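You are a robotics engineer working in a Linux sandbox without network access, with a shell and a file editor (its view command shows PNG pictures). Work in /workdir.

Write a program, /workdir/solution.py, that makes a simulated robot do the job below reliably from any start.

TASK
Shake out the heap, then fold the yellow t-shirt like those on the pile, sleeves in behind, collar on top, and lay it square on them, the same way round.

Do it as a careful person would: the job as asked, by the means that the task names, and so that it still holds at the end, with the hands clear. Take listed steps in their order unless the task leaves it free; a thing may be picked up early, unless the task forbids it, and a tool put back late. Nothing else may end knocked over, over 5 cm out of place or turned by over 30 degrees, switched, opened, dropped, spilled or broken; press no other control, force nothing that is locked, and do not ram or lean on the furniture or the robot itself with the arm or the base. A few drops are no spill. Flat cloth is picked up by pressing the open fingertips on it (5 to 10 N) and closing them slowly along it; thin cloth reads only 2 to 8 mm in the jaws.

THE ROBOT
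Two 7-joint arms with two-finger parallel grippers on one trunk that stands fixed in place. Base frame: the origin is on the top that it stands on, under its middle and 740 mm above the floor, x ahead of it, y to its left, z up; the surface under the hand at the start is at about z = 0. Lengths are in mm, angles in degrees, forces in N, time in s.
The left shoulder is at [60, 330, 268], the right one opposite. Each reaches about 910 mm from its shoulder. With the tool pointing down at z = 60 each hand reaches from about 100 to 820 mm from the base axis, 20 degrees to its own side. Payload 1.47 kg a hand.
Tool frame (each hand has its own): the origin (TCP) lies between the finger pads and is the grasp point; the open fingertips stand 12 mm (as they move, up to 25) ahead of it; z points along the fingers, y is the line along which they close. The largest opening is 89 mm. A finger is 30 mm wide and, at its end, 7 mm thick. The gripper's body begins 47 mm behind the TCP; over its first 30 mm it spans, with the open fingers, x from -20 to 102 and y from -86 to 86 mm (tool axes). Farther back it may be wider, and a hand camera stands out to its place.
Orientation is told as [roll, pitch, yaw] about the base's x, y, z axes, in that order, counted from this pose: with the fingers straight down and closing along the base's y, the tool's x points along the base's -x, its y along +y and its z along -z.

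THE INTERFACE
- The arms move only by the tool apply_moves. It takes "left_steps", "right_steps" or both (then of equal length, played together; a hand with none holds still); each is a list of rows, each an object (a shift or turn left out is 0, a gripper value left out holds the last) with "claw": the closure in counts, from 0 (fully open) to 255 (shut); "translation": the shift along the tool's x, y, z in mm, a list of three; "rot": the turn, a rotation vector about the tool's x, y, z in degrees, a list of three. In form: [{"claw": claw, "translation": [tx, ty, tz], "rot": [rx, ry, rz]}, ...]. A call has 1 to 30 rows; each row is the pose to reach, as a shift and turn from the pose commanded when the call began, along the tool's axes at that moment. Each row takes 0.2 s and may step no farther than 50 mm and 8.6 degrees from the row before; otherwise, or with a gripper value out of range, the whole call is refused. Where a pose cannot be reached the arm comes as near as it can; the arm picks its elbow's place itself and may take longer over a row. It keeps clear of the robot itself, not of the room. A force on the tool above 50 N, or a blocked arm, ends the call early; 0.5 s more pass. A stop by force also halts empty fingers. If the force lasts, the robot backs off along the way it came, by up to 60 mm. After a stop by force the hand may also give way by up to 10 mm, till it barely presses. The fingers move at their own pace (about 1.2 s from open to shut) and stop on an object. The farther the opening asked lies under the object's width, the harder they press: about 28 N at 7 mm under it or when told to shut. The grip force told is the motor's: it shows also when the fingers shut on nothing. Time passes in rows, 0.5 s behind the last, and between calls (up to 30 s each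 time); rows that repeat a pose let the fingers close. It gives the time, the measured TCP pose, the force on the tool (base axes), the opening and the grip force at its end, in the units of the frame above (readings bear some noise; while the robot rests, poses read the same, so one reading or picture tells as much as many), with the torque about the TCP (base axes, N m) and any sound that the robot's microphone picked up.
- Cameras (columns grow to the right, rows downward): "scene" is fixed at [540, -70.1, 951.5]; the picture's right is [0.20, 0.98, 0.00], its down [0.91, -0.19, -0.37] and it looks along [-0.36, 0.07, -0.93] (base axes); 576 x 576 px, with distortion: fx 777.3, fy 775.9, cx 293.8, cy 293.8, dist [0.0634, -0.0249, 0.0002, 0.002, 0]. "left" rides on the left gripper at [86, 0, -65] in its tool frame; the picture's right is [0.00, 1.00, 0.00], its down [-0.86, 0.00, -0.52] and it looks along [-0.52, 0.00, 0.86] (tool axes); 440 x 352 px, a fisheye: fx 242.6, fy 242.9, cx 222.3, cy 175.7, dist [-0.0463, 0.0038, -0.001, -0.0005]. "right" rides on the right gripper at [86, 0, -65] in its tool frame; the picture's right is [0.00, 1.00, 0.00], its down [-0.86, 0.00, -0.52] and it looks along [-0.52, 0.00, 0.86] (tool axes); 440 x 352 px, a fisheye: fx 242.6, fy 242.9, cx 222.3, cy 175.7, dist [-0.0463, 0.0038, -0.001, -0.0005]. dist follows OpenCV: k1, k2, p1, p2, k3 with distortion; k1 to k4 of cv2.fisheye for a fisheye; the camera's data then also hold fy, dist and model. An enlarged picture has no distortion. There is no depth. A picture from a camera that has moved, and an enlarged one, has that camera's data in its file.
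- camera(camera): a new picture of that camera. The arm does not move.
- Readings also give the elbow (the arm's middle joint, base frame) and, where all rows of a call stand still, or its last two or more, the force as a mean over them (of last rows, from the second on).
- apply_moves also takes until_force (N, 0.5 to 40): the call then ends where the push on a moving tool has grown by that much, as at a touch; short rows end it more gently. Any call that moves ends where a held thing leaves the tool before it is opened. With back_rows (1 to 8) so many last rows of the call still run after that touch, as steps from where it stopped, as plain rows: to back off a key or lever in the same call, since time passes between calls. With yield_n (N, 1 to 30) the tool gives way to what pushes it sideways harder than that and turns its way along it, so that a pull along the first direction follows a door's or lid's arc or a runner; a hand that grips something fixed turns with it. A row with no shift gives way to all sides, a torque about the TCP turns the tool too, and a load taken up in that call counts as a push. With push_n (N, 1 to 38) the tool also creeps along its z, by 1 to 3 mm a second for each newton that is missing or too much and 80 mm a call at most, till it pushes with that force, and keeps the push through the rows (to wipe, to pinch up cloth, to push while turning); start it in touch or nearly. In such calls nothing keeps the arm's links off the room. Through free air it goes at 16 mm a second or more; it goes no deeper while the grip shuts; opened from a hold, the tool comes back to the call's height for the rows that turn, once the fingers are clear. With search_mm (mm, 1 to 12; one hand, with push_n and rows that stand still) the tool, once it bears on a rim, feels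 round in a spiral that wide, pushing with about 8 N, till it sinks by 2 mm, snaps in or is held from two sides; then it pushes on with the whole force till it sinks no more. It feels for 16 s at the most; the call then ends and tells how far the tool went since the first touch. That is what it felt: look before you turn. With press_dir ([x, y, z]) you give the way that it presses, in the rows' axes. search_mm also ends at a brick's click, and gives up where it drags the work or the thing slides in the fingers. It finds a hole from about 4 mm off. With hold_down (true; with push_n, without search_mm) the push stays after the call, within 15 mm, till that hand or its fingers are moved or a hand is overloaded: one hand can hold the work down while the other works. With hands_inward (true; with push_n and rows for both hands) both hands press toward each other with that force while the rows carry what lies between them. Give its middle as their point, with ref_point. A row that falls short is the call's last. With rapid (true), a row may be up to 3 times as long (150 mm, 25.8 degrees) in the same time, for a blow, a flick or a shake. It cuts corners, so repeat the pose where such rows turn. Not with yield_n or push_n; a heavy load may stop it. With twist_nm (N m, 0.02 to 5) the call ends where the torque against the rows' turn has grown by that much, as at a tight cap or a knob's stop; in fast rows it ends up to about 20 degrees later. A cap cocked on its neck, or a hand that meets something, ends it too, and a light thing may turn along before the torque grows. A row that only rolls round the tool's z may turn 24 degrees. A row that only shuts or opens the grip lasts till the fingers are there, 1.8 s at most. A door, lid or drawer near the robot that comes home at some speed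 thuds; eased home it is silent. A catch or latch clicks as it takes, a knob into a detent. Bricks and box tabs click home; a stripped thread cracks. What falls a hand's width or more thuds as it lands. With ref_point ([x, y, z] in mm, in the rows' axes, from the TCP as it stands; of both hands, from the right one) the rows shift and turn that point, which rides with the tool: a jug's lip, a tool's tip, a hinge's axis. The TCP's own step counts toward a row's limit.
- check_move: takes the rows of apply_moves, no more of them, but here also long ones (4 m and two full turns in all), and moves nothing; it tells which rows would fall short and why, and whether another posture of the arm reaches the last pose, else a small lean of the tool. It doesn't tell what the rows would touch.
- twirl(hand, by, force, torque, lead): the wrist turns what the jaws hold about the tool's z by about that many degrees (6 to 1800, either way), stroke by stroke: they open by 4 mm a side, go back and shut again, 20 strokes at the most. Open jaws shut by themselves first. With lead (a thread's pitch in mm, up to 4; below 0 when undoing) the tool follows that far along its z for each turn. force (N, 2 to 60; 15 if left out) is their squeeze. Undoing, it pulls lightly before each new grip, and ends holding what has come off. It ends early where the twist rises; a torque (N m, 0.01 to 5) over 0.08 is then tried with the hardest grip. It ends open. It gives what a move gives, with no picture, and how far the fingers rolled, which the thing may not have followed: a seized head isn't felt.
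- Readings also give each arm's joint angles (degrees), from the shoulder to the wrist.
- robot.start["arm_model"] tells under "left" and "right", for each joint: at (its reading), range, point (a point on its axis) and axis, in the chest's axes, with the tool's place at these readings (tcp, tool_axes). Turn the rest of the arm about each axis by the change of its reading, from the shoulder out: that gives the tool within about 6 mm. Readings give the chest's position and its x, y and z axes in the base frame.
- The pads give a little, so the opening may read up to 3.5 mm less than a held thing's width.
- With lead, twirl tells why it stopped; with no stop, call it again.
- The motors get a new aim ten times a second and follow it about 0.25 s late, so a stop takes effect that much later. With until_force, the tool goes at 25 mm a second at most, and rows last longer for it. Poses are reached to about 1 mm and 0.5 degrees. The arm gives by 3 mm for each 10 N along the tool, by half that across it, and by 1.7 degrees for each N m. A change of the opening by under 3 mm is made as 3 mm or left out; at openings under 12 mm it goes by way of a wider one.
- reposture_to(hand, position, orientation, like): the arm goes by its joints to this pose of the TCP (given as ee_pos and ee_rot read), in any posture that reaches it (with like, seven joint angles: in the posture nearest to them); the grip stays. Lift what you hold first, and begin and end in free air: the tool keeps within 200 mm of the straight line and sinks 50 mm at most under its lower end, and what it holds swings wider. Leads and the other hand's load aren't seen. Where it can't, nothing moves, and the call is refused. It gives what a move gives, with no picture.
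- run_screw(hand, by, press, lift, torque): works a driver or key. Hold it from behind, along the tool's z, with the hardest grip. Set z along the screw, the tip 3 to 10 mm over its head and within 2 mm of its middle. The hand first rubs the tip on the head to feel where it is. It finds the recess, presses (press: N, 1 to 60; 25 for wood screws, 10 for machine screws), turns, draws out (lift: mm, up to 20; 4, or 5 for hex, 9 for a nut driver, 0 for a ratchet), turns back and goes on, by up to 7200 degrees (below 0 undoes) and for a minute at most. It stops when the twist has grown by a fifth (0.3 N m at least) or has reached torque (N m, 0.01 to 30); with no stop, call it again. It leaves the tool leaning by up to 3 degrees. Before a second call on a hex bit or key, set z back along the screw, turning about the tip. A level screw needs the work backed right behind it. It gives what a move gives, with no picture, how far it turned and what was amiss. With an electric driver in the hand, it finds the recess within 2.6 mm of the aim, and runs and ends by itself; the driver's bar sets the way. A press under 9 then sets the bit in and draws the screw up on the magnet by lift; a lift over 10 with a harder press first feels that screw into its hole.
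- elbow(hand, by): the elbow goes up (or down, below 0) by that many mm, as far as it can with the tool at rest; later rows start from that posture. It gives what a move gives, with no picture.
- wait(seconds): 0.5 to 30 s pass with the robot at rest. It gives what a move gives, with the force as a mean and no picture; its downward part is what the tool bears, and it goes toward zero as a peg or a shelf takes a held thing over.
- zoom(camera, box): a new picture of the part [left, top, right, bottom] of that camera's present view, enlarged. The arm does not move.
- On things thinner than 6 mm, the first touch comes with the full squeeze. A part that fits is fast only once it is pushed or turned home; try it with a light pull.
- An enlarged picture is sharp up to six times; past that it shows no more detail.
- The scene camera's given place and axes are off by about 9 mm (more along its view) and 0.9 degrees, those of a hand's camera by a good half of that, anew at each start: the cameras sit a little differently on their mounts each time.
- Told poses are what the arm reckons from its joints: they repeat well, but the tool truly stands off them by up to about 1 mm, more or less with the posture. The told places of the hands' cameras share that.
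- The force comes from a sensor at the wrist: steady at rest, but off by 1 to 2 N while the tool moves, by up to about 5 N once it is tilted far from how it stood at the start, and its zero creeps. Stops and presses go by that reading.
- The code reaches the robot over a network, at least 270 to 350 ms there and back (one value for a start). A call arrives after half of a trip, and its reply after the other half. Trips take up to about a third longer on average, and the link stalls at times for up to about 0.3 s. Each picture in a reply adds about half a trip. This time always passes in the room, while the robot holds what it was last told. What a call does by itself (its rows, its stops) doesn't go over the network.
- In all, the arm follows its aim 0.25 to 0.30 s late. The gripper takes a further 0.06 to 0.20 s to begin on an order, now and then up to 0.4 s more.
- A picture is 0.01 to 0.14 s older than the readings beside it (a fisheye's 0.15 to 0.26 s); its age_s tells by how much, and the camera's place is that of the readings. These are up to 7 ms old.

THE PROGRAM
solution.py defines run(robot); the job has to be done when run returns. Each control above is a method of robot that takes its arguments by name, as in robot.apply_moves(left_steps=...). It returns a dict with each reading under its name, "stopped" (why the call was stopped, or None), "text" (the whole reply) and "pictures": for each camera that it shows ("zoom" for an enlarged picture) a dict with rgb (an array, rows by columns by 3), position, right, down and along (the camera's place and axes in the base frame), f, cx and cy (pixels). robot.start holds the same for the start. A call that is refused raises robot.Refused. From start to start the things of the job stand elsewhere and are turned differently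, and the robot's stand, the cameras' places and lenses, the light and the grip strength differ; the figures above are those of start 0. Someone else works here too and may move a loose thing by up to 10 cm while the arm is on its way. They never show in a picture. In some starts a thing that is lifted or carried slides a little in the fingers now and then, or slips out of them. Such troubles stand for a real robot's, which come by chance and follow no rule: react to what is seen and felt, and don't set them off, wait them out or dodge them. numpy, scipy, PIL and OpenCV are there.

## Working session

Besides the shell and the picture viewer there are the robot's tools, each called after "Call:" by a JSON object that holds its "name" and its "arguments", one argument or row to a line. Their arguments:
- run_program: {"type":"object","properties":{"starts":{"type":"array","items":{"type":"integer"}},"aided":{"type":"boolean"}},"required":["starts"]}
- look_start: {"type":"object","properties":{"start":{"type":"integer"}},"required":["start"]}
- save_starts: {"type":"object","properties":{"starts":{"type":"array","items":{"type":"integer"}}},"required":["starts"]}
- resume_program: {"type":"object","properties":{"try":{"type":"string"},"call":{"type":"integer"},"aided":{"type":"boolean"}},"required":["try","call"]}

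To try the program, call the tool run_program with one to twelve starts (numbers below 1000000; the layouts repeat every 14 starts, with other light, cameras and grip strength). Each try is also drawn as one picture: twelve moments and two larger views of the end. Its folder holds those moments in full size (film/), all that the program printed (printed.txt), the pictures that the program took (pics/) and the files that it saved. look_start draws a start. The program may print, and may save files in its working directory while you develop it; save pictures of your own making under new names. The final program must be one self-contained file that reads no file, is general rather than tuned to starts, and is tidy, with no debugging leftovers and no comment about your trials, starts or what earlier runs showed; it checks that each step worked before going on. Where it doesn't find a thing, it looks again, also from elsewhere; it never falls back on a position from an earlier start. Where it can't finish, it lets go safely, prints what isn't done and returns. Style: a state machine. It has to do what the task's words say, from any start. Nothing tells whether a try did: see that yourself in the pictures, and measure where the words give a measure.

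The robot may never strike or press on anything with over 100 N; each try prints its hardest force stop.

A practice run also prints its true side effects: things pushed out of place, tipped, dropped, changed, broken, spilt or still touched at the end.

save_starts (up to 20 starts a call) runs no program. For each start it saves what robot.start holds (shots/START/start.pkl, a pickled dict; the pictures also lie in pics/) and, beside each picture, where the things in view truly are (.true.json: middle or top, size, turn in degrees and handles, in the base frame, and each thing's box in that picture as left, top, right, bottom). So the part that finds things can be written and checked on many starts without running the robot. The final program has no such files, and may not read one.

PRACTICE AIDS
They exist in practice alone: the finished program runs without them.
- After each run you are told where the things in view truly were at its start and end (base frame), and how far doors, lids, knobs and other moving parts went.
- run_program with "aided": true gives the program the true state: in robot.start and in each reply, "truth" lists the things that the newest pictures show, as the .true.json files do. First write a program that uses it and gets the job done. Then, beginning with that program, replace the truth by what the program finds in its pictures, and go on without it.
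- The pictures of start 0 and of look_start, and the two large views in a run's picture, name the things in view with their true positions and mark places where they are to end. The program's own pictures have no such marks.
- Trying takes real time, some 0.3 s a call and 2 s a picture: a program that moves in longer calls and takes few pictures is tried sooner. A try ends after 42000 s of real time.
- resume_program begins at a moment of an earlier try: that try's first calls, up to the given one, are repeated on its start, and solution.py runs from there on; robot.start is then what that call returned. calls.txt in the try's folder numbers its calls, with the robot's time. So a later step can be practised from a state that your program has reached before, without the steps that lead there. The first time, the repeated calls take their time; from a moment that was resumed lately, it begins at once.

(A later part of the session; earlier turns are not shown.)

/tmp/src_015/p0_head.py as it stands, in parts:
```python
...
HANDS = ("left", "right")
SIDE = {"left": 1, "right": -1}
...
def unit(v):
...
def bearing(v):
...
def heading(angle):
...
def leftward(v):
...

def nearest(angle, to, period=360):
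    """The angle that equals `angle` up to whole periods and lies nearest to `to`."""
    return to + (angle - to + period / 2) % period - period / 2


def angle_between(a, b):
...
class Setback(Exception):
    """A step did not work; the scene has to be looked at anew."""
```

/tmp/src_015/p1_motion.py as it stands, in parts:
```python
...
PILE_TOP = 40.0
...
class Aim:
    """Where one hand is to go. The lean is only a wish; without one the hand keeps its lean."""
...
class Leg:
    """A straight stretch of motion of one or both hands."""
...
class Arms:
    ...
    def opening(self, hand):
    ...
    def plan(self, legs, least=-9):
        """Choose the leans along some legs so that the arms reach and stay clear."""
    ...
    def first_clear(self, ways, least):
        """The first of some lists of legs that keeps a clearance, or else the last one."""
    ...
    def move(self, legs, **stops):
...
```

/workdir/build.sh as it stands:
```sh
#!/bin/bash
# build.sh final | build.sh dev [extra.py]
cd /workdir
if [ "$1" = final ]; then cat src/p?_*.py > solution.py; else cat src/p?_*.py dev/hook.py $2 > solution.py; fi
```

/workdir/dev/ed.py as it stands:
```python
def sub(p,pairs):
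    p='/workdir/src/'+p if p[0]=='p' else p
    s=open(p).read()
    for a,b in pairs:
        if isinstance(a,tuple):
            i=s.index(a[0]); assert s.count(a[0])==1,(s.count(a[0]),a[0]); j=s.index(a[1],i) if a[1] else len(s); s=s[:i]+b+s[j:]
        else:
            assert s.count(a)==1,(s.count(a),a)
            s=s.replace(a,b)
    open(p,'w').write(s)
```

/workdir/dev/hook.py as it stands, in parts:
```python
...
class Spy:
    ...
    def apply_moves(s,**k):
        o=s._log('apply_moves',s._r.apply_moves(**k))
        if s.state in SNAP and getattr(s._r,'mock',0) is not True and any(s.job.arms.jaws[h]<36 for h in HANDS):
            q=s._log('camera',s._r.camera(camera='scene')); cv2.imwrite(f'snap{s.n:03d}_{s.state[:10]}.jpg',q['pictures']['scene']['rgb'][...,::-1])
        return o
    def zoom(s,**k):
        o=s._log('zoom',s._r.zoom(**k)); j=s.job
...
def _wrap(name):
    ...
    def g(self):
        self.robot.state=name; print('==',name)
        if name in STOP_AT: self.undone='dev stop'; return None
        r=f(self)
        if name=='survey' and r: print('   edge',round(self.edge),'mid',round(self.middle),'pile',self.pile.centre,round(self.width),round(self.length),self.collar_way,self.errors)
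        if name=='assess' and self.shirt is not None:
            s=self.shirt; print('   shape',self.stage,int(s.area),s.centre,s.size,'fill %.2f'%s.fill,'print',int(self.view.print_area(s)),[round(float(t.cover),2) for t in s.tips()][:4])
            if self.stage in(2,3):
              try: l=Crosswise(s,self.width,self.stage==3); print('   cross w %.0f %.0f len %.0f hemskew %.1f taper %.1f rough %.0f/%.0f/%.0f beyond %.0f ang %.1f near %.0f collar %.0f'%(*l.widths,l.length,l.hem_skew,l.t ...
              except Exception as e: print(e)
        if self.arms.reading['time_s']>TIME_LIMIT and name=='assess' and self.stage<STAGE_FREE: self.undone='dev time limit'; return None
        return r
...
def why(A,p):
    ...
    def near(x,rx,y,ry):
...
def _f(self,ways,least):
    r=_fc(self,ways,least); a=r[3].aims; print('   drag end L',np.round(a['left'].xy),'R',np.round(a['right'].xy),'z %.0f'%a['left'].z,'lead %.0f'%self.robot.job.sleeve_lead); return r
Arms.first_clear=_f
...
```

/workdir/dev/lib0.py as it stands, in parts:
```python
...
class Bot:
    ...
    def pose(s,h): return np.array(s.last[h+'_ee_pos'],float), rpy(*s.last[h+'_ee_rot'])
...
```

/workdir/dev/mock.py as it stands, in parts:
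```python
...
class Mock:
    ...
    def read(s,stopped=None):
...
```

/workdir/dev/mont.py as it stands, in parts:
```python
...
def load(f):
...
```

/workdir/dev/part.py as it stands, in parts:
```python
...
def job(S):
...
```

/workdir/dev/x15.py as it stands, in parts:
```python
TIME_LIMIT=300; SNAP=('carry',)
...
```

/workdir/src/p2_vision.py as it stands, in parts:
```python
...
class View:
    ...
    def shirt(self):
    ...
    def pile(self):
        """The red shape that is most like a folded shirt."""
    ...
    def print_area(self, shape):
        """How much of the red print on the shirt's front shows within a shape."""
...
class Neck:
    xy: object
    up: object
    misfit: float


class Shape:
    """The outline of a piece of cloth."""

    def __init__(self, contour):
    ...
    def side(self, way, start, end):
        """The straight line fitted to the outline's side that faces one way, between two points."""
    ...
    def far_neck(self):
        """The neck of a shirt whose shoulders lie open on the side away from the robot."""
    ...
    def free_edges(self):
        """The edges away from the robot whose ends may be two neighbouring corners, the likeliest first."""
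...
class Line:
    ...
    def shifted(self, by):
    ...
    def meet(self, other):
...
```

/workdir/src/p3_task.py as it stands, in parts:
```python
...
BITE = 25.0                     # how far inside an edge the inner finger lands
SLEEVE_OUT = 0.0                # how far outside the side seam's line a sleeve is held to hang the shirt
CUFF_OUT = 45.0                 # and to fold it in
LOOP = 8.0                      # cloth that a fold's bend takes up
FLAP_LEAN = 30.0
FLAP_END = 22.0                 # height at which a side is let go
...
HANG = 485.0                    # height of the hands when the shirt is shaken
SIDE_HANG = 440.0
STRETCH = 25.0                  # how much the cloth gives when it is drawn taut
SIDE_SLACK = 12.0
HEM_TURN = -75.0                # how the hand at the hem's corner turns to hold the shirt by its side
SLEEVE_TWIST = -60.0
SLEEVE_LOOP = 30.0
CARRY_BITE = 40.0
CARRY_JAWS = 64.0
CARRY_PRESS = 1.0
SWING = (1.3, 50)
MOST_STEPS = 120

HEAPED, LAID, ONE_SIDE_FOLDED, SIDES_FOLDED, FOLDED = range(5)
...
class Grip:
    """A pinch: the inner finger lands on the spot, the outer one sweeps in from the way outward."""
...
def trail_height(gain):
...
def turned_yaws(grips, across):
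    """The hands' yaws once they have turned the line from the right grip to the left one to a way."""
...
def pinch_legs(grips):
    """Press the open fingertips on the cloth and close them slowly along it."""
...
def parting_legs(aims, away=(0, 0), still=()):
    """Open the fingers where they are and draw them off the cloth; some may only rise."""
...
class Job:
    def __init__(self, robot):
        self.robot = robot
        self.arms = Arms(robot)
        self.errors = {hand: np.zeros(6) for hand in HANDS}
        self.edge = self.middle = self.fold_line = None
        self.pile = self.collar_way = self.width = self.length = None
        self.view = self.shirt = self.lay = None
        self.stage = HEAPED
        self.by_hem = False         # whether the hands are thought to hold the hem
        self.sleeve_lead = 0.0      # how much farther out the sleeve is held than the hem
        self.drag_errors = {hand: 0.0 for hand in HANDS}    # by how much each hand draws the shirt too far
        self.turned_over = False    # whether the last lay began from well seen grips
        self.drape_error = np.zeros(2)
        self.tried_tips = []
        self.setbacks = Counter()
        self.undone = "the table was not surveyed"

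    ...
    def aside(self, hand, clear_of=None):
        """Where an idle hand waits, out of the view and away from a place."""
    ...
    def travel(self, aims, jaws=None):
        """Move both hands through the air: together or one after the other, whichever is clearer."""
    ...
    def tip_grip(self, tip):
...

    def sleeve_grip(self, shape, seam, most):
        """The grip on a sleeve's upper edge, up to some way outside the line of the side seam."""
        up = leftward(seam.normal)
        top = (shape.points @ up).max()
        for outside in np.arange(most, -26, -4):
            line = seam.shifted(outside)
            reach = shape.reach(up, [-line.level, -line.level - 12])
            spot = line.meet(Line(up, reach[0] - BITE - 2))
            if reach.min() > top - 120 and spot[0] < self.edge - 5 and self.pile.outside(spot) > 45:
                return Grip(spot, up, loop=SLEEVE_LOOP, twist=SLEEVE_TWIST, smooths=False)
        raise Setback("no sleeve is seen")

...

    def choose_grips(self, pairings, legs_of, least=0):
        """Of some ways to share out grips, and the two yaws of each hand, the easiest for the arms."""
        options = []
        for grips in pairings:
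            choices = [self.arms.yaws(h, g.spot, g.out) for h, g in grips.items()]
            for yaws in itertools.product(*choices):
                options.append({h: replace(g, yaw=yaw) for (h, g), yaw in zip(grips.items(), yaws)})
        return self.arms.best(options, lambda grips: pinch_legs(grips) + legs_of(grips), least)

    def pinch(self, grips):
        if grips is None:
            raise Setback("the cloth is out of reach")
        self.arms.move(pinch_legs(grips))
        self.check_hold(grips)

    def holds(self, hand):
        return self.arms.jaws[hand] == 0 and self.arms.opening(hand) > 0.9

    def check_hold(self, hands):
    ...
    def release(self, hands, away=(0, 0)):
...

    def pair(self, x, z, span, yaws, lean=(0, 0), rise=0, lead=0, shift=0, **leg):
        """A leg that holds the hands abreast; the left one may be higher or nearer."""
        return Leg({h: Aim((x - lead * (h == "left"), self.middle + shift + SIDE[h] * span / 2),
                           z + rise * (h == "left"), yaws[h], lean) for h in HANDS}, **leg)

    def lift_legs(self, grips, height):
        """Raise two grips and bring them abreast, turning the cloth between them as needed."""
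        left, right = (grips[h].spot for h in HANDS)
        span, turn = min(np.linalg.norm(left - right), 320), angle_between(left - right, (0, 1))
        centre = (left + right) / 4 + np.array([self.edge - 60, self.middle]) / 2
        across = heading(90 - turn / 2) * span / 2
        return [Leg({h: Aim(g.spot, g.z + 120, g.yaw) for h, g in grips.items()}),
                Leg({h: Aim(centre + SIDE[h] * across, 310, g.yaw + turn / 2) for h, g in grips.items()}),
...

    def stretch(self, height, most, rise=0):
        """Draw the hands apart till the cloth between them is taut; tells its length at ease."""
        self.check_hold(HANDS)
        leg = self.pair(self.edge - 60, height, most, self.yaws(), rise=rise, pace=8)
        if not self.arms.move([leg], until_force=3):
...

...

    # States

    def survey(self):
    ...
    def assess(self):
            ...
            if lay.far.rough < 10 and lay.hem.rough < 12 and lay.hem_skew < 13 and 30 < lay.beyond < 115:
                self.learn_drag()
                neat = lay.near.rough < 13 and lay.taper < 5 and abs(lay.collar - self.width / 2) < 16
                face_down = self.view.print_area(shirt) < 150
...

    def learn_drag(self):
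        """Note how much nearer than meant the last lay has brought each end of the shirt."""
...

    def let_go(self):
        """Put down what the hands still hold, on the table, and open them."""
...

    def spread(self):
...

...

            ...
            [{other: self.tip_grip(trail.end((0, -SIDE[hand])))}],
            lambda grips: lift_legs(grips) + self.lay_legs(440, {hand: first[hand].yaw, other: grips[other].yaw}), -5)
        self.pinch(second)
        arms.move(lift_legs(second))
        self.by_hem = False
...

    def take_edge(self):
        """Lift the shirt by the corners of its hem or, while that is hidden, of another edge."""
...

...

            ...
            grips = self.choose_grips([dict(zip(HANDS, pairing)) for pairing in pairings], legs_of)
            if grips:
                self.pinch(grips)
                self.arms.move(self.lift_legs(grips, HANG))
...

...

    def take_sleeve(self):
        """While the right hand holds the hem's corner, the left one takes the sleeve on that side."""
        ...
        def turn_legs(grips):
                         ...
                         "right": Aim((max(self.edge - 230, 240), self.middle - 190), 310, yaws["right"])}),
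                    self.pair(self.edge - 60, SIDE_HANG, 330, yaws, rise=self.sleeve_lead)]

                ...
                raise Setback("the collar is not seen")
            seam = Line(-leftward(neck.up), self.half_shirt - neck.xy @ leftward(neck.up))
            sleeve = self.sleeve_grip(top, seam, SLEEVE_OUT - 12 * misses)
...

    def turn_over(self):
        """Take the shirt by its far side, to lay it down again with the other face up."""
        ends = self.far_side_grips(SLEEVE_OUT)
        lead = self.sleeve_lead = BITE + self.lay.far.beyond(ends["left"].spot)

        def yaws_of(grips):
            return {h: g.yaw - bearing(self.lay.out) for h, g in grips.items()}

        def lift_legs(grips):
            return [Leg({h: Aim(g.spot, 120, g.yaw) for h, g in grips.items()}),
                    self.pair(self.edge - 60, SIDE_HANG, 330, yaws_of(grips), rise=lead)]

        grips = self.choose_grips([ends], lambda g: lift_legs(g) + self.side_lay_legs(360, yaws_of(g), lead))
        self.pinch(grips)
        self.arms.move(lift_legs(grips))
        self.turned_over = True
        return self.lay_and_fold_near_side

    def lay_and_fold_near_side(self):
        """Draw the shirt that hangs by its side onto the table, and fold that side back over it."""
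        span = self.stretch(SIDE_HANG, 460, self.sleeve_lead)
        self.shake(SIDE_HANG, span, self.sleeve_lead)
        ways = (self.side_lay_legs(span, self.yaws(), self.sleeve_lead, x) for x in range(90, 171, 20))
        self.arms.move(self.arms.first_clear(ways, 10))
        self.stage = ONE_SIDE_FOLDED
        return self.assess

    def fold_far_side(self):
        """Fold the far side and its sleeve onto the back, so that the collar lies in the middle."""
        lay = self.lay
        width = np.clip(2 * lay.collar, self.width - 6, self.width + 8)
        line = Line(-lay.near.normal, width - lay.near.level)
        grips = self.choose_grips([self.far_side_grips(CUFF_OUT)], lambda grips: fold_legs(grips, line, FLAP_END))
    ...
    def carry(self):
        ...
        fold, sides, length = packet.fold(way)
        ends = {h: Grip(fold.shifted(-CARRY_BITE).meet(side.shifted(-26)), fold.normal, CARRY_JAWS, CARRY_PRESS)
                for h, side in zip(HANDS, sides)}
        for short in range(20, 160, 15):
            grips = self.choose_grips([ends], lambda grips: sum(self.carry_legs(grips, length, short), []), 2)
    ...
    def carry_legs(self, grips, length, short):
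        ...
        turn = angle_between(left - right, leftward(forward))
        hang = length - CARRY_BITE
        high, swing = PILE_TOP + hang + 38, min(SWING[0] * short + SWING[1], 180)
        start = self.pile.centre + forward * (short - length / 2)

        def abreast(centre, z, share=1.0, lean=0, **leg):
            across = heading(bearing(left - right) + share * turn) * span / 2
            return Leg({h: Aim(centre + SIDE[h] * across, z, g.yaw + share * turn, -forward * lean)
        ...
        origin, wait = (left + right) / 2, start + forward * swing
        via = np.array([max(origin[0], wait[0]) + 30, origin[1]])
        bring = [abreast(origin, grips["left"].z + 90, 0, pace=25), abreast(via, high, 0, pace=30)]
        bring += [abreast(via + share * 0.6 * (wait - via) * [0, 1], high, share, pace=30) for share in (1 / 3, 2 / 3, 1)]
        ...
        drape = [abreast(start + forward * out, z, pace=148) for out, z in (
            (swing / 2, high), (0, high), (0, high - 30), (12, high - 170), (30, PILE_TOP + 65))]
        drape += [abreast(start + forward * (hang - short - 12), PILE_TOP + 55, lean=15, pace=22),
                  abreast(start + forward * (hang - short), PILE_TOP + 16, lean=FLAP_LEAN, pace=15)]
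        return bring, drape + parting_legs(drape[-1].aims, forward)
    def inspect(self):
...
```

```bash
cd /workdir && python3 - <<'E'
import sys; sys.path.insert(0,'dev')
from ed import sub
sub('p0_head.py',[("""def nearest(angle""","""def turned(v, angle):
    return heading(bearing(v) + angle) * np.linalg.norm(v)


def nearest(angle""")])
sub('p2_vision.py',[("""    up: object
    misfit: float
""","""    up: object
    misfit: float

    def side_line(self, side, half_shirt):
        out = side * leftward(self.up)
        return Line(out, self.xy @ out + half_shirt)
""")])
sub('p3_task.py',[
("""SLEEVE_OUT = 0.0                # how far outside the side seam's line a sleeve is held to hang the shirt
CUFF_OUT = 45.0                 # and to fold it in
""","""CUFF_OUT = 45.0                 # how far outside the line of the shirt's side a sleeve is held to fold it in
RIM = 6.0                       # what an outline adds to the cloth's true width
"""),
("""        self.sleeve_lead = 0.0      # how much farther out the sleeve is held than the hem
        self.drag_errors = {hand: 0.0 for hand in HANDS}    # by how much each hand draws the shirt too far
""","""        self.hang = 0.0             # how far the shirt is thought to hang down from them
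        self.lifts = 0
        self.flap_errors = {hand: 0.0 for hand in HANDS}    # by how much each hand folds in too little
"""),
(("    def sleeve_grip(self","    def choose_grips"),'''    def sleeve_grip(self, shape, side, up, most=0.0):
        """The grip on a sleeve's upper edge, up to some way outside the line of the shirt's side."""
        top, sign = (shape.points @ up).max(), side.normal @ leftward(up)
        for outside in np.arange(most, -26, -4):
            line = side.shifted(outside)
            reach = shape.reach(up, [sign * line.level, sign * (line.level + 12)])
            spot = line.meet(Line(up, reach[0] - BITE - 2))
            if reach.min() > top - 120 and spot[0] < self.edge - 5 and self.pile.outside(spot) > 45:
                return Grip(spot, up, loop=SLEEVE_LOOP, twist=SLEEVE_TWIST, smooths=False)
        return None

    def far_side_grips(self, sleeve_out):
        lay = self.lay
        return {"left": self.sleeve_grip(self.shirt, lay.sleeve_seam, leftward(lay.far.normal), sleeve_out),
                "right": Grip(lay.far.shifted(-BITE).meet(lay.hem.shifted(-19)), lay.out)}

'''),
("""        for grips in pairings:
            choices =""","""        for grips in (p for p in pairings if all(p.values())):
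            choices ="""),
("""        return self.arms.jaws[hand] == 0 and self.arms.opening(hand) > 0.9""","""        return self.arms.jaws[hand] == 0 and 0.9 < self.arms.opening(hand) < 30"""),
(("    def pair(self","    def lift_legs(self"),'''    def pair(self, x, z, span, yaws, lean=(0, 0), lead=0, shift=0, **leg):
        """A leg that holds the hands abreast; the left one may be nearer by a lead."""
        return Leg({h: Aim((x - lead * (h == "left"), self.middle + shift + SIDE[h] * span / 2), z, yaws[h], lean)
                    for h in HANDS}, **leg)

'''),
(("    def stretch(self","    # States"),'''    def stretch(self, height, most):
        """Draw the hands apart till the cloth between them is taut; tells its length at ease."""
        self.check_hold(HANDS)
        if not self.arms.move([self.pair(self.edge - 60, height, most, self.yaws(), pace=8)], until_force=3):
            raise Setback("the cloth did not come taut")
        return self.arms.pose["left"][1] - self.arms.pose["right"][1] - STRETCH

    def shake(self, height, span):
        swings = [(0, 0), (90, -40), (-40, 0), (90, -40), (-40, 0), (0, 0)]
        legs = [self.pair(self.edge - 60 + x, height + z, span, self.yaws(), pace=140) for x, z in swings]
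        legs[-1].rest = 2
        self.arms.move(legs, rapid=True)
        self.check_hold(HANDS)

    def drag_legs(self, height, span, yaws, flat_x, least_x, lead=0, shift=0):
        """Hang the cloth over the table's edge and draw it smooth over that.

        It ends lying as if the right hand had drawn it along the table to some x, and the left
        one by a lead farther; the hands rise instead of coming nearer than the least x.
        """
        gain = max(least_x + max(lead, 0) - flat_x, 10)
        return [self.pair(self.edge + 45, height - 60, span, yaws, shift=shift),
                self.pair(self.edge + 45, 170, span, yaws, shift=shift),
                self.pair(self.edge - 90, 80, span, yaws, lead=lead, shift=shift),
                self.pair(flat_x + gain, trail_height(gain), span, yaws, lead=lead, shift=shift, pace=36)]

    def lay_legs(self, span, yaws, hang, least_x=180, shift=0, end_height=65):
        """Lay down a shirt that hangs some way down, so that its lower end lies flat on the table."""
        span = min(span, 440)
        legs = self.drag_legs(HANG, span, yaws, self.edge - hang, least_x, shift=shift)
        return legs + [self.pair(legs[-1].aims["left"].xy[0] + 10, end_height, span, yaws, shift=shift)]

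    def hem_lay_legs(self, span, yaws):
        """The same for a shirt that hangs by its hem: its right sleeve is to lie clear of the pile."""
        return self.lay_legs(span, yaws, 470, shift=float(np.clip(40 - self.middle, 0, 40)), end_height=140)

    def side_lay_legs(self, span, yaws, errors, least_x=170):
        """Lay down the shirt that hangs by its side, and fold that side back over it."""
        flap = self.half_shirt - BITE - self.width / 2
        wide, lead = flap + errors["right"], errors["left"] - errors["right"]
        legs = self.drag_legs(SIDE_HANG, span, yaws, self.fold_line - wide, least_x, lead)
        legs += [self.pair(self.fold_line + 14, flap + 8, span - SIDE_SLACK / 2, yaws, (-FLAP_LEAN / 2, 0), pace=28),
                 self.pair(self.fold_line + wide - LOOP, FLAP_END, span - SIDE_SLACK, yaws, (-FLAP_LEAN, 0),
                           lead=-lead, pace=20)]
        return legs + parting_legs(legs[-1].aims, (1, 0))

'''),
(("""                self.learn_drag()
""","    def let_go(self)"),'''                neat = (self.stage == ONE_SIDE_FOLDED and lay.near.rough < 13 and lay.taper < 5
                        and abs(lay.collar - self.width / 2) < 14)
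                if self.turned_over:
                    self.learn_flaps()
                return self.fold_far_side if neat and self.view.print_area(shirt) < 150 else self.turn_over
        self.turned_over = False
        self.lifts += 1
        return self.take_edge if self.lifts % 7 else self.spread

    def learn_flaps(self):
        """Note by how much the last fold of the near side has left each end of the shirt too wide."""
        for hand, width in zip(("right", "left"), self.lay.widths):
            excess = width - (self.half_shirt + self.width / 2 + RIM)
            self.flap_errors[hand] = float(np.clip(self.flap_errors[hand] + 0.5 * excess, -25, 25))
        self.turned_over = False

'''),
("""            lambda grips: lift_legs(grips) + self.lay_legs(440, {hand: first[hand].yaw, other: grips[other].yaw}), -5)
""","""            lambda grips: lift_legs(grips)
            + self.lay_legs(440, {hand: first[hand].yaw, other: grips[other].yaw}, 330), -5)
"""),
("""        self.by_hem = False
        return self.shake_out
""","""        self.by_hem, self.hang = False, 330
        return self.shake_out
"""),
(("    def take_edge(self)","    def take_sleeve(self)"),'''    def edge_grips(self):
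        """Pairs of grips by which to lift the shirt, the best first, and whether they are the hem's."""
        hem, neck = self.shirt.hem(2 * self.half_shirt), self.shirt.far_neck()
        if hem:
            along = leftward(hem.out)
            yield [Grip(tip.xy - BITE * way - 19 * hem.out, way)
                   for tip, way in ((hem.left, along), (hem.right, -along))], True
        if neck:
            ends = [self.sleeve_grip(self.shirt, neck.side_line(side, self.half_shirt), neck.up) for side in (1, -1)]
            if all(ends):
                yield ends, False
        for edge in self.shirt.free_edges()[:3]:
            yield [self.tip_grip(edge.left), self.tip_grip(edge.right)], False

    def take_edge(self):
        """Lift the shirt by the corners of its hem or, while that is hidden, of another edge."""
        for ends, by_hem in self.edge_grips():
            def legs_of(grips):
                yaws, legs = turned_yaws(grips, (0, 1)), self.lift_legs(grips, HANG)
                if not by_hem:
                    return legs + self.lay_legs(440, yaws, 420)
                legs += self.hem_lay_legs(2 * (self.half_shirt - BITE), yaws)
                return legs + [Leg({"right": replace(legs[-1].aims["right"], yaw=yaws["right"] + HEM_TURN)})]

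            ends.sort(key=lambda grip: -grip.spot[1])
            pairings = [ends] if unit(ends[0].spot - ends[1].spot)[1] > 0.5 else [ends, ends[::-1]]
            grips = self.choose_grips([dict(zip(HANDS, p)) for p in pairings], legs_of, 0 if by_hem else 5)
            if grips:
                self.pinch(grips)
                self.arms.move(self.lift_legs(grips, HANG))
                self.by_hem, self.hang = by_hem, 490
                return self.shake_out
        return self.spread

    def shake_out(self):
        """Stretch the hanging shirt, shake it and lay it down."""
        span = self.stretch(HANG, 620)
        self.shake(HANG, span)
        self.stage = LAID
        if self.by_hem and abs(span - 2 * (self.half_shirt - BITE)) < 45:
            self.arms.move(self.hem_lay_legs(span, self.yaws()))
            self.release(["left"])
            return self.take_sleeve
        hang = min(self.hang, np.interp(span, [380, 470], [490, 420]))
        clear = float(np.clip(self.pile.points[:, 1].max() + 300 - self.middle, 0, 50))
        ways = (self.lay_legs(span, self.yaws(), hang, least_x, shift)
                for shift in (clear, 0) for least_x in (120, 150, 180))
        self.arms.move(self.arms.first_clear(ways, 10))
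        self.release(HANDS)
        return self.assess

'''),
("SIDE_HANG, 330, yaws, rise=self.sleeve_lead)]","SIDE_HANG, 330, yaws)]"),
(("            seam = Line(-leftward(neck.up)","            if grips:\n                self.arms.move(pinch_legs(grips))"),'''            sleeve = self.sleeve_grip(top, neck.side_line(-1, self.half_shirt), neck.up, -12 * misses)
            grips = self.choose_grips([{"left": sleeve}], lambda grips: turn_legs(grips)
                                      + self.side_lay_legs(360, yaws_of(grips), TWISTED_ERRORS))
'''),
(("    def turn_over(self)","    def fold_far_side(self)"),'''    def turn_over(self):
        """Take the shirt by its far side, to lay it down again with the other face up."""
        def yaws_of(grips):
            return {h: g.yaw - bearing(self.lay.out) for h, g in grips.items()}

        def lift_legs(grips):
            return [Leg({h: Aim(g.spot, 120, g.yaw) for h, g in grips.items()}),
                    self.pair(self.edge - 60, SIDE_HANG, 330, yaws_of(grips))]

        grips = self.choose_grips([self.far_side_grips(0)], lambda grips: lift_legs(grips)
                                  + self.side_lay_legs(360, yaws_of(grips), self.flap_errors))
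        self.pinch(grips)
        self.arms.move(lift_legs(grips))
        self.turned_over = True
        return self.lay_and_fold_near_side

    def lay_and_fold_near_side(self):
        """Draw the shirt that hangs by its side onto the table, and fold that side back over it."""
        span = self.stretch(SIDE_HANG, 460)
        self.shake(SIDE_HANG, span)
        errors = self.flap_errors if self.turned_over else TWISTED_ERRORS
        legs = self.arms.first_clear((self.side_lay_legs(span, self.yaws(), errors, x) for x in range(90, 171, 20)), 10)
        self.arms.move(legs[:4])
        self.check_hold(HANDS)
        self.arms.move(legs[4:])
        self.stage = ONE_SIDE_FOLDED if self.turned_over else LAID
        return self.assess

'''),
("""        width = np.clip(2 * lay.collar, self.width - 6, self.width + 8)
""","""        width = np.clip(2 * lay.collar, self.width - 4, self.width + 8) + LOOP
"""),
("SLEEVE_TWIST = -60.0\n","TWISTED_ERRORS = {\"left\": 10.0, \"right\": -35.0}     # that turn winds some of the hem round the fingers\nSLEEVE_TWIST = -60.0\n"),
("CARRY_PRESS = 1.0\n","CARRY_PRESS = 1.0\nONE_HAND = False\n"),
("""        for short in range(20, 160, 15):""","""        if ONE_HAND:
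            ends = {"right": replace(ends["right"], spot=(ends["left"].spot + ends["right"].spot) / 2)}
            self.travel({"left": self.aside("left")})
        for short in range(20, 160, 15):"""),
("""        self.check_hold(HANDS)
        self.arms.move(drape, rapid=True)""","""        self.check_hold(grips)
        self.arms.move(drape, rapid=True)"""),
(("        left, right = (grips[h].spot for h in HANDS)\n        forward","        hang = length - CARRY_BITE"),'''        origin, forward = np.mean([g.spot for g in grips.values()], 0), -self.collar_way
        turn = angle_between(-grips["right"].out, forward)
'''),
(("            across = heading(bearing(left - right) + share * turn)","        via = np.array"),'''            return Leg({h: Aim(centre + turned(g.spot - origin, share * turn), z, g.yaw + share * turn, -forward * lean)
                        for h, g in grips.items()}, **leg)

        wait = start + forward * swing
'''),
('grips["left"].z + 90','grips["right"].z + 90'),
("forward * (short - length / 2)","forward * (short - length / 2 + 6)"),
])
sub('/workdir/dev/hook.py',[("self.drag_errors","self.flap_errors"),(",'lead %.0f'%self.robot.job.sleeve_lead",""),("self.stage in(2,3)","self.stage in(2,3) or self.stage==1 and self.robot.last=='lay_and_fold_near_side'"),("self.robot.state=name;","self.robot.last=self.robot.state; self.robot.state=name;")])
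E
cat > dev/xr.py <<'E'
RESUME='/workdir/runs/016_start135/v10_assess.pkl'; SNAP=('carry',); SPLIT=('carry',); TIME_LIMIT=0; STAGE_FREE=4
ONE_HAND=True
E
./build.sh dev && H=4 N=19 dev/m.sh 4,0 7,1 ONE_HAND=True; sed -n 76,84p runs/016_start135/calls.txt | cut -c1-120
```

```text
4 cpu 47 sim 228 survey spread shake_out take_edge shake_out take_slee lay_and_f turn_over lay_and_f fold_far_ fold_in_h carry short 20 inspect | The shirt lies folded on the pile.
0 cpu 54 sim 261 survey spread shake_out take_edge shake_out take_slee lay_and_f turn_over lay_and_f fold_far_ fold_in_h carry short 20 inspect | The shirt lies folded on the pile.
7 cpu 46 sim 232 survey spread shake_out take_edge shake_out take_slee lay_and_f turn_over lay_and_f fold_far_ fold_in_h carry short 20 inspect | The shirt lies folded on the pile.
1 cpu 49 sim 228 survey spread shake_out take_edge shake_out take_slee lay_and_f turn_over lay_and_f fold_far_ fold_in_h carry short 20 inspect | The shirt lies folded on the pile.
L4
L0
   ?? best between -14 (20,17) leg 0 L[276, -256, 193, -24, -24, 112] R[190, -282, 140, -16, 0, 180]
   ?? best between -9 (21,17) leg 0 L[276, -256, 193, -8, -32, 247] R[190, -282, 140, -16, 0, 180]
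   ?? best padded 7 (20,11) leg 0 L[256, -206, 275, -8, -32, 135] R[145, -282, 118, -24, 0, 180]
   ?? best between -29 (21,18) leg 0 L[297, -305, 110, 0, -32, 269] R[145, -282, 118, -24, 0, 180]
L7
L1
76 260.0 s apply_moves
77 262.1 s reposture_to
78 263.7 s reposture_to
79 264.1 s zoom
80 267.4 s apply_moves
81 267.7 s zoom
82 271.8 s apply_moves
83 272.1 s zoom
84 280.5 s apply_moves
```

```bash
cd /workdir && ./build.sh dev dev/xr.py
```

```text
(no output)
```

Call:
{"name": "resume_program", "arguments": {
  "try": "016_start135",
  "call": 79,
  "aided": true
}}

```text
start 135: the program ran to its end; ended at 309 s after 22 calls; force stops 0; side effects: none; picture: runs/017_start135/film.png
truly, at the start (base frame, mm): yellow t-shirt middle [305.0, -163.0, 30.0], its own corners (two of the hem, then the upper outer ends) [[384.0, -176.0, 2.0], [313.0, -133.0, 4.0], [308.0, -76.0, 1.0], [369.0, -246.0, 1.0]], the middle of its top edge [204.0, -148.0, 9.0], 18% lying open; folded red t-shirt middle [279.0, -434.0, 31.0], turned 91.0 degrees; black thumb nut middle [372.0, -577.0, 7.0], turned 0.0 degrees; black thumb nut middle [432.0, -577.0, 7.0], turned 0.0 degrees; folded grey t-shirt middle [282.0, -438.0, 10.0], turned 89.0 degrees; jaw cover middle [358.0, -730.0, 21.0], turned 90.0 degrees; burnt element middle [402.0, -730.0, 19.0], turned 90.0 degrees; spare sealer middle [267.0, -730.0, 56.0], turned 90.0 degrees; new element middle [446.0, -730.0, 19.0], turned 90.0 degrees; strip rest middle [402.0, -730.0, 8.0], turned 90.0 degrees; spare sealer arm middle [267.0, -931.0, 245.0], turned to 115.0 degrees (shut 0.0, open 115.0); scrap tray middle [157.0, -710.0, 13.0], turned 90.0 degrees
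truly, at the end (base frame, mm): yellow t-shirt middle [285.0, -437.0, 57.0], its own corners (two of the hem, then the upper outer ends) [[206.0, -484.0, 46.0], [213.0, -398.0, 43.0], [164.0, -335.0, 6.0], [260.0, -481.0, 61.0]], the middle of its top edge [181.0, -432.0, 43.0], 27% lying open; folded red t-shirt middle [279.0, -434.0, 31.0], turned 91.0 degrees; folded grey t-shirt middle [282.0, -438.0, 10.0], turned 89.0 degrees; black thumb nut middle [372.0, -577.0, 7.0], turned 0.0 degrees; black thumb nut middle [432.0, -577.0, 7.0], turned 0.0 degrees; white sample pot middle [437.0, 595.0, 20.0], turned 90.0 degrees; red sample pot middle [352.0, 595.0, 20.0], turned 90.0 degrees
truly, parts that move: spare sealer arm turns from 0 (shut) to 115 (open) degrees: 115 at the start, 115 to 115 on the way, 115 at the end
```

```bash
cd /workdir; cat > dev/snaps.py <<'E'
"python3 dev/snaps.py RUNDIR : snaps + inspect view + end views"
import sys,glob,cv2,pickle,numpy as np
rows=[]
for d in sys.argv[1:]:
    ims=[cv2.resize(cv2.imread(f),(300,300)) for f in sorted(glob.glob(d+'/snap*'))[-int(__import__('os').environ.get('K',6)):]]
    for f in sorted(glob.glob(d+'/v*inspect.pkl'))[-1:]:
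        p=pickle.load(open(f,'rb')); print(d[-12:],{k:v for k,v in p['truth']['yellow t-shirt'].items() if k in('corners','top_z','neck','own_corners')},p['truth'].get('folded red t-shirt',{}).get('centre'))
        ims.append(cv2.resize(p['pic']['rgb'][100:340,100:340,::-1],(300,300),interpolation=cv2.INTER_CUBIC))
    rows.append(np.hstack(ims))
w=max(r.shape[1] for r in rows); cv2.imwrite('/tmp/m1.png',np.vstack([np.pad(r,((0,0),(0,w-r.shape[1]),(0,0))) for r in rows]))
E
grep -v plan runs/017_start135/log.txt | cut -c1-150; python3 dev/snaps.py runs/017_start135
```

```text
start 135 None
== assess
   #1 t=265.4 [1] apply l [287, 12, 467] F[0, -1, 0] o88.4 r [478, -366, 354] F[0, 0, 0] o88.9  
   #2 pic v01_assess ([[253, 234, 12], [172, 233, 16], [167, 169, 4], [275, 165, 21]], [223.0, 249.0, 2.0], 0.26, 40.0)
   shape 4 50142 [228.4 136.2] [215.8 258.2] fill 0.90 print 0 [0.31, 0.31, 0.32, 0.36]
== carry
   #3 t=269.3 [4] apply l [470, 375, 356] F[0, 0, 0] o88.4 r [325, -433, 364] F[0, 0, 0] o88.9  
   #4 pic v02_carry ([[253, 234, 12], [172, 233, 16], [167, 169, 4], [275, 165, 21]], [223.0, 249.0, 2.0], 0.26, 40.0)
   #5 t=273.0 [8] apply l [287, 12, 467] F[0, 0, 0] o88.4 r [478, -364, 355] F[0, 0, 0] o88.9  
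   #6 pic v03_carry ([[253, 234, 12], [172, 233, 16], [167, 169, 4], [275, 165, 21]], [223.0, 249.0, 2.0], 0.26, 40.0)
   #7 t=277.3 [12] apply l [470, 374, 356] F[0, -1, 0] o88.4 r [478, -364, 355] F[0, 0, 0] o88.9  
   grips {'r': ([234.0, 50.0], 183)} 
   #8 t=283.7 [49] apply l [470, 374, 356] F[0, 0, 0] o88.4 r [236, 54, 30] F[0, -3, 12] o7.9  
   #10 t=286.8 [92] apply l [470, 374, 356] F[0, -1, 0] o88.4 r [257, 52, 217] F[1, 0, -1] o6.8  
   #12 t=289.7 [124] apply l [470, 374, 356] F[0, -1, 0] o88.4 r [282, -45, 320] F[0, 0, -1] o6.4  
   #14 t=292.7 [156] apply l [470, 374, 356] F[0, -1, 0] o88.4 r [287, -215, 320] F[0, 0, 0] o5.9  
   #16 t=295.6 [184] apply l [470, 374, 356] F[0, 0, 0] o88.4 r [269, -395, 322] F[0, 0, -1] o5.9  
   #18 t=298.6 [211] apply l [470, 374, 356] F[0, 0, 0] o88.4 r [262, -438, 322] F[0, 0, -1] o5.9  
   short 20
   #20 t=305.0 [273] apply l [470, 374, 356] F[0, 0, 0] o88.4 r [411, -428, 176] F[0, 0, 0] o40.7  
== inspect
   #21 t=308.6 [275] apply l [470, 375, 356] F[0, 0, 0] o88.4 r [325, -433, 365] F[0, 0, 0] o88.9  
   #22 pic v04_inspect ([[206, -484, 46], [213, -398, 43], [164, -335, 6], [260, -481, 61]], [181.0, -432.0, 43.0], 0.27, 96.0)
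The shirt lies folded on the pile.
017_start135 {'corners': [[353.0, -342.0, 60.0], [166.0, -313.0, 11.0], [169.0, -505.0, 54.0], [399.0, -523.0, 72.0]], 'top_z': 96.0, 'own_corners': [[206.0, -484.0, 46.0], [213.0, -398.0, 43.0], [164.0, -335.0, 6.0], [260.0, -481.0, 61.0]], 'neck': [181.0, -432.0, 43.0]} [279.0, -434.0, 31.0]
```

View /tmp/m1.png

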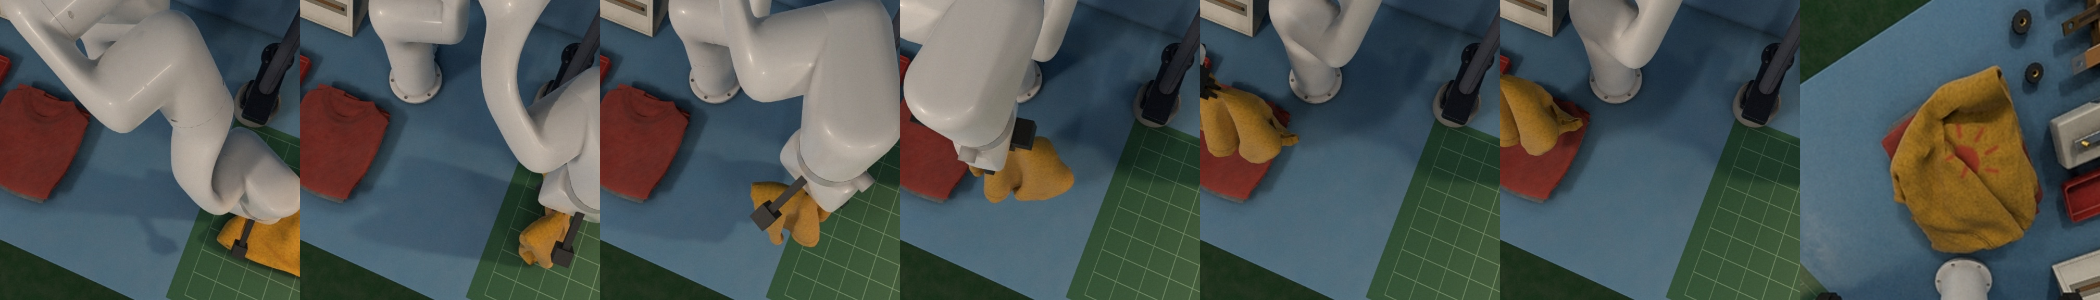

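```bash
cd /workdir && ./build.sh dev && cat > /tmp/far.py <<'E'
import sys; sys.argv=['x']+sys.argv[1:]; LS=[int(a) for a in sys.argv[1].split(',')]
exec(open('/workdir/dev/part.py').read())
for S in LS:
    j,m=job(S); fw=-j.collar_way; c0=j.pile.centre-fw*122; lw=leftward(fw); base=bearing(fw)
    for yl,yr in ((90,90),(-90,90),(90,270),(-90,270)):
        def ab(s,z): return Leg({h:Aim(c0+fw*s+SIDE[h]*79*lw,z,base+y) for h,y in (('left',yl),('right',yr))})
        pre=[Leg({'left':Aim((260,-130),283,base+yl+45),'right':Aim((330,-330),283,base+yr+45)}),ab(230,283)]
        p=j.arms.plan(pre,0)
        if not p.safe: print(S,yl,yr,'pre',why(j.arms,p)[:60]); continue
        out=[]
        for z in (283,240,200,160,120):
            legs=pre+[ab(220,z)]+[ab(s,z) for s in range(200,-21,-20)]
            p=j.arms.plan(legs,2); n=len(p.stations)-3; out.append('%d:%d'%(z,220-20*n)+('' if p.safe else ' '+why(j.arms,p).split(' leg')[0]))
        print(S,yl,yr,out)
E
(python3 /tmp/far.py 7,4 > /tmp/a & python3 /tmp/far.py 8,11 > /tmp/b; wait); cat /tmp/a /tmp/b
```

```text
7 90 90 ['283:-20', '240:0 between -0 (16,3)', '200:40 between -9 (11,2)', '160:120 left joint 1 (4,42)', '120:120 between -4 (12,2)']
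7 -90 90 ['283:160 between -2 (18,2)', '240:160 between 0 (18,2)', '200:220 between -1 (12,2)', '160:240 between 19 (13,2)', '120:240 between 7 (13,2)']
7 90 270 ['283:40 between 2 (16,3)', '240:80 between -5 (16,3)', '200:100 between -2 (16,3)', '160:80 between -5 (16,3)', '120:80 between -8 (12,2)']
7 -90 270 ['283:140 between -7 (17,3)', '240:160 between -3 (17,3)', '200:160 between 2 (17,3)', '160:140 left joint 4 (7,-174)', '120:140 between -9 (17,3)']
4 90 90 ['283:20 between 2 (22,2)', '240:20 between -6 (20,2)', '200:40 between 1 (20,2)', '160:20 between -12 (20,2)', '120:0 between -5 (16,2)']
4 -90 90 ['283:60 between -3 (21,2)', '240:80 between -5 (21,2)', '200:80 between -3 (21,2)', '160:80 between -5 (17,2)', '120:40 between -1 (17,2)']
4 90 270 ['283:-20', '240:-20', '200:0 between -6 (20,2)', '160:0 between -1 (20,2)', '120:-20']
4 -90 270 ['283:40 between -0 (21,2)', '240:60 between 0 (21,2)', '200:60 between 0 (17,2)', '160:60 between -1 (17,2)', '120:20 between -1 (17,2)']
8 90 90 ['283:-20', '240:-20', '200:40 between 1 (12,2)', '160:80 between -3 (12,2)', '120:80 between -5 (16,1)']
8 -90 90 ['283:100 between 1 (12,4)', '240:160 between -9 (12,2)', '200:140 between -3 (12,2)', '160:140 between -1 (13,2)', '120:100 between -4 (13,2)']
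8 90 270 ['283:0 between -1 (17,3)', '240:60 between -3 (20,3)', '200:60 between -9 (16,3)', '160:60 between -7 (12,2)', '120:40 between -7 (16,3)']
8 -90 270 ['283:120 left joint 1 (7,-174)', '240:140 between -6 (17,3)', '200:120 between -9 (17,3)', '160:120 between 1 (13,2)', '120:100 between -6 (14,3)']
11 90 90 ['283:-20', '240:0 between 2 (16,3)', '200:20 between -3 (12,2)', '160:60 left joint -0 (4,41)', '120:60 between -1 (12,2)']
11 -90 90 ['283:80 between -2 (18,3)', '240:160 left joint 11 (7,-172)', '200:140 between 1 (12,2)', '160:100 between -2 (12,2)', '120:120 left joint -3 (7,-175)']
11 90 270 ['283:0 between -0 (16,3)', '240:40 between -6 (16,3)', '200:60 between -3 (16,3)', '160:60 between 1 (16,3)', '120:40 between 0 (16,3)']
11 -90 270 ['283:100 between -5 (18,3)', '240:120 between -2 (17,3)', '200:120 between -1 (17,3)', '160:100 left joint 1 (7,-174)', '120:100 between 1 (14,3)']
```

```bash
cd /workdir && python3 - <<'E'
import sys; sys.path.insert(0,'dev')
from ed import sub
sub('p3_task.py',[
("ONE_HAND = False\n","DROP = ((0, 35), (35, 85), (100, 125))\nEND = (16, 30, 0)\n"),
(("        if ONE_HAND:","        for short in range"),""),
("""(swing / 2, high), (0, high), (0, high - 30), (12, high - 170), (30, PILE_TOP + 65))]""","""(swing / 2, high), (0, high), *((out, high - down) for out, down in DROP))]"""),
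("abreast(start + forward * (hang - short), PILE_TOP + 16, lean=FLAP_LEAN, pace=15)]","abreast(start + forward * (hang - short + END[2]), PILE_TOP + END[0], lean=END[1], pace=15)]"),
])
E
cat >> dev/hook.py <<'E'
def side_view(j):
    c=j.pile.centre; j.travel({'right':j.aside('right',c)}); j.travel({'left':Aim(c+[30,270],110,90,(0,-15))})
    cv2.imwrite('snap999_side.jpg',cv2.resize(j.robot._r.zoom(camera='left',box=[110,30,330,250])['pictures']['zoom']['rgb'][...,::-1],(440,440)))
E
cat > dev/xr.py <<'E'
RESUME='/workdir/runs/016_start135/v10_assess.pkl'; TIME_LIMIT=0; STAGE_FREE=4
_i=Job.inspect
def _insp(self):
    r=_i(self); side_view(self); return None
Job.inspect=_insp
E
(cat dev/xr.py; echo "CARRY_BITE=25.; CARRY_JAWS=44.") > dev/xr1.py; ./build.sh dev dev/xr1.py
```

```text
(no output)
```

Call:
{"name": "resume_program", "arguments": {
  "try": "016_start135",
  "call": 79,
  "aided": true
}}

```text
start 135: the program ran to its end; ended at 312 s after 15 calls; force stops 0; side effects: none; picture: runs/018_start135/film.png
truly, at the start (base frame, mm): yellow t-shirt middle [305.0, -163.0, 30.0], its own corners (two of the hem, then the upper outer ends) [[384.0, -176.0, 2.0], [313.0, -133.0, 4.0], [308.0, -76.0, 1.0], [369.0, -246.0, 1.0]], the middle of its top edge [204.0, -148.0, 9.0], 18% lying open; folded red t-shirt middle [279.0, -434.0, 31.0], turned 91.0 degrees; black thumb nut middle [372.0, -577.0, 7.0], turned 0.0 degrees; black thumb nut middle [432.0, -577.0, 7.0], turned 0.0 degrees; folded grey t-shirt middle [282.0, -438.0, 10.0], turned 89.0 degrees; jaw cover middle [358.0, -730.0, 21.0], turned 90.0 degrees; burnt element middle [402.0, -730.0, 19.0], turned 90.0 degrees; spare sealer middle [267.0, -730.0, 56.0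], turned 90.0 degrees; new element middle [446.0, -730.0, 19.0], turned 90.0 degrees; strip rest middle [402.0, -730.0, 8.0], turned 90.0 degrees; spare sealer arm middle [267.0, -931.0, 245.0], turned to 115.0 degrees (shut 0.0, open 115.0); scrap tray middle [157.0, -710.0, 13.0], turned 90.0 degrees
truly, at the end (base frame, mm): yellow t-shirt middle [297.0, -435.0, 53.0], its own corners (two of the hem, then the upper outer ends) [[206.0, -510.0, 45.0], [220.0, -313.0, 44.0], [230.0, -375.0, 67.0], [249.0, -492.0, 49.0]], the middle of its top edge [161.0, -448.0, 42.0], 31% lying open; folded red t-shirt middle [279.0, -434.0, 31.0], turned 91.0 degrees; spare sealer arm middle [267.0, -931.0, 245.0], turned to 115.0 degrees (shut 0.0, open 115.0); folded grey t-shirt middle [282.0, -438.0, 10.0], turned 89.0 degrees; new element middle [446.0, -730.0, 19.0], turned 90.0 degrees; burnt element middle [402.0, -730.0, 19.0], turned 90.0 degrees; jaw cover middle [358.0, -730.0, 21.0], turned 90.0 degrees; strip rest middle [402.0, -730.0, 8.0], turned 90.0 degrees; black thumb nut middle [432.0, -577.0, 7.0], turned 0.0 degrees; spare sealer middle [267.0, -730.0, 56.0], turned 90.0 degrees; black thumb nut middle [372.0, -577.0, 7.0], turned 0.0 degrees
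truly, parts that move: spare sealer arm turns from 0 (shut) to 115 (open) degrees: 115 at the start, 115 to 115 on the way, 115 at the end
```

```bash
cd /workdir; python3 - <<'E'
s=open('dev/snaps.py').read().replace('300,300','480,480'); open('dev/snaps.py','w').write(s)
E
grep -E 'grips|o[0-9]\.[0-9]|short|!!|\?\?|Error' runs/018_start135/log.txt | cut -c1-150; python3 dev/snaps.py runs/018_start135
```

```text
   grips {'l': ([154.0, 30.0], 183), 'r': ([314.0, 39.0], 183)} 
   #7 t=280.8 [54] apply l [155, 27, 32] F[2, -3, 14] o7.7 r [316, 45, 32] F[0, -2, 14] o6.8  
   #8 t=286.1 [126] apply l [232, -70, 336] F[0, 0, -1] o4.8 r [332, -193, 336] F[0, 1, 0] o5.5  
   #9 t=290.9 [251] apply l [252, -346, 338] F[0, -2, -1] o4.4 r [265, -514, 336] F[0, 2, 0] o5.5  
   short 20
018_start135 {'corners': [[411.0, -342.0, 63.0], [163.0, -349.0, 54.0], [169.0, -538.0, 43.0], [413.0, -529.0, 57.0]], 'top_z': 74.0, 'own_corners': [[206.0, -510.0, 45.0], [220.0, -313.0, 44.0], [230.0, -375.0, 67.0], [249.0, -492.0, 49.0]], 'neck': [161.0, -448.0, 42.0]} [279.0, -434.0, 31.0]
```

View /tmp/m1.png

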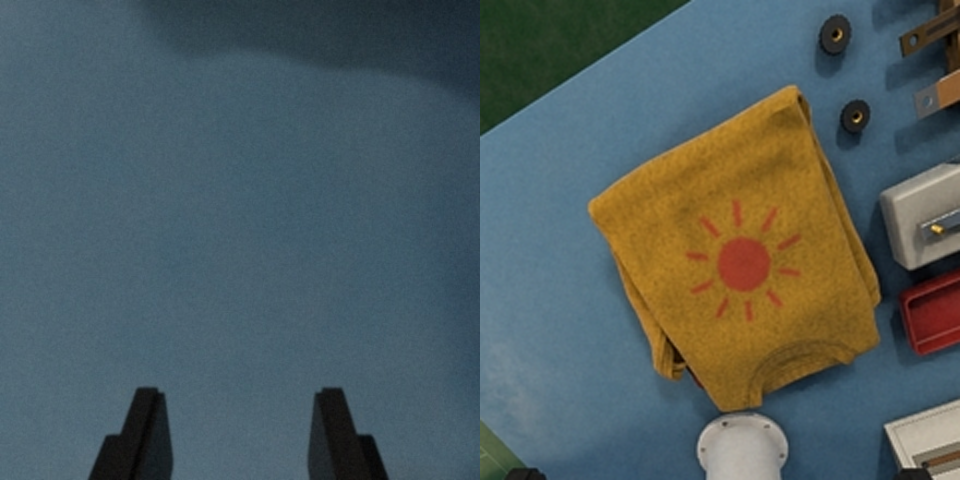

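```bash
cd /workdir && python3 - <<'E'
import sys; sys.path.insert(0,'dev')
from ed import sub
sub('/workdir/dev/hook.py',[("Aim(c+[30,270],110,90,(0,-15))","Aim(c+[20,270],110,270,(0,-25))"),
("q['pictures']['scene']['rgb'][...,::-1])\n","q['pictures']['scene']['rgb'][...,::-1])\n            y=[x for x in q.get('truth') or [] if x['name']=='yellow t-shirt']; print('      own',y and np.int_(y[0]['own_corners']).tolist(),y and y[0]['neck'])\n")])
sub('p3_task.py',[("fold.shifted(-CARRY_BITE).meet(side.shifted(-26))","fold.shifted(-CARRY_BITE).meet(side.shifted(-CARRY_INSET))"),("CARRY_PRESS = 1.0\n","CARRY_PRESS = 1.0\nCARRY_INSET = 26.0\n")])
E
(cat dev/xr.py; echo "CARRY_BITE=25.; CARRY_JAWS=44.; CARRY_INSET=40.; SNAP=('carry',); SPLIT=('carry',)") > dev/xr1.py; ./build.sh dev dev/xr1.py
```

```text
(no output)
```

Call:
{"name": "resume_program", "arguments": {
  "try": "016_start135",
  "call": 79,
  "aided": true
}}

```text
start 135: the program ran to its end; ended at 321 s after 26 calls; force stops 0; side effects: none; picture: runs/019_start135/film.png
truly, at the start (base frame, mm): yellow t-shirt middle [305.0, -163.0, 30.0], its own corners (two of the hem, then the upper outer ends) [[384.0, -176.0, 2.0], [313.0, -133.0, 4.0], [308.0, -76.0, 1.0], [369.0, -246.0, 1.0]], the middle of its top edge [204.0, -148.0, 9.0], 18% lying open; folded red t-shirt middle [279.0, -434.0, 31.0], turned 91.0 degrees; black thumb nut middle [372.0, -577.0, 7.0], turned 0.0 degrees; black thumb nut middle [432.0, -577.0, 7.0], turned 0.0 degrees; folded grey t-shirt middle [282.0, -438.0, 10.0], turned 89.0 degrees; jaw cover middle [358.0, -730.0, 21.0], turned 90.0 degrees; burnt element middle [402.0, -730.0, 19.0], turned 90.0 degrees; spare sealer middle [267.0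, -730.0, 56.0], turned 90.0 degrees; new element middle [446.0, -730.0, 19.0], turned 90.0 degrees; strip rest middle [402.0, -730.0, 8.0], turned 90.0 degrees; spare sealer arm middle [267.0, -931.0, 245.0], turned to 115.0 degrees (shut 0.0, open 115.0); scrap tray middle [157.0, -710.0, 13.0], turned 90.0 degrees
truly, at the end (base frame, mm): yellow t-shirt middle [297.0, -442.0, 53.0], its own corners (two of the hem, then the upper outer ends) [[200.0, -543.0, 46.0], [222.0, -341.0, 52.0], [220.0, -372.0, 56.0], [224.0, -515.0, 49.0]], the middle of its top edge [160.0, -450.0, 42.0], 30% lying open; spare sealer arm middle [267.0, -931.0, 245.0], turned to 115.0 degrees (shut 0.0, open 115.0); folded red t-shirt middle [279.0, -434.0, 31.0], turned 91.0 degrees; folded grey t-shirt middle [282.0, -438.0, 10.0], turned 89.0 degrees; new element middle [446.0, -730.0, 19.0], turned 90.0 degrees; burnt element middle [402.0, -730.0, 19.0], turned 90.0 degrees; jaw cover middle [358.0, -730.0, 21.0], turned 90.0 degrees; strip rest middle [402.0, -730.0, 8.0], turned 90.0 degrees; black thumb nut middle [432.0, -577.0, 7.0], turned 0.0 degrees; spare sealer middle [267.0, -730.0, 56.0], turned 90.0 degrees; black thumb nut middle [372.0, -577.0, 7.0], turned 0.0 degrees
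truly, parts that move: spare sealer arm turns from 0 (shut) to 115 (open) degrees: 115 at the start, 115 to 115 on the way, 115 at the end
```

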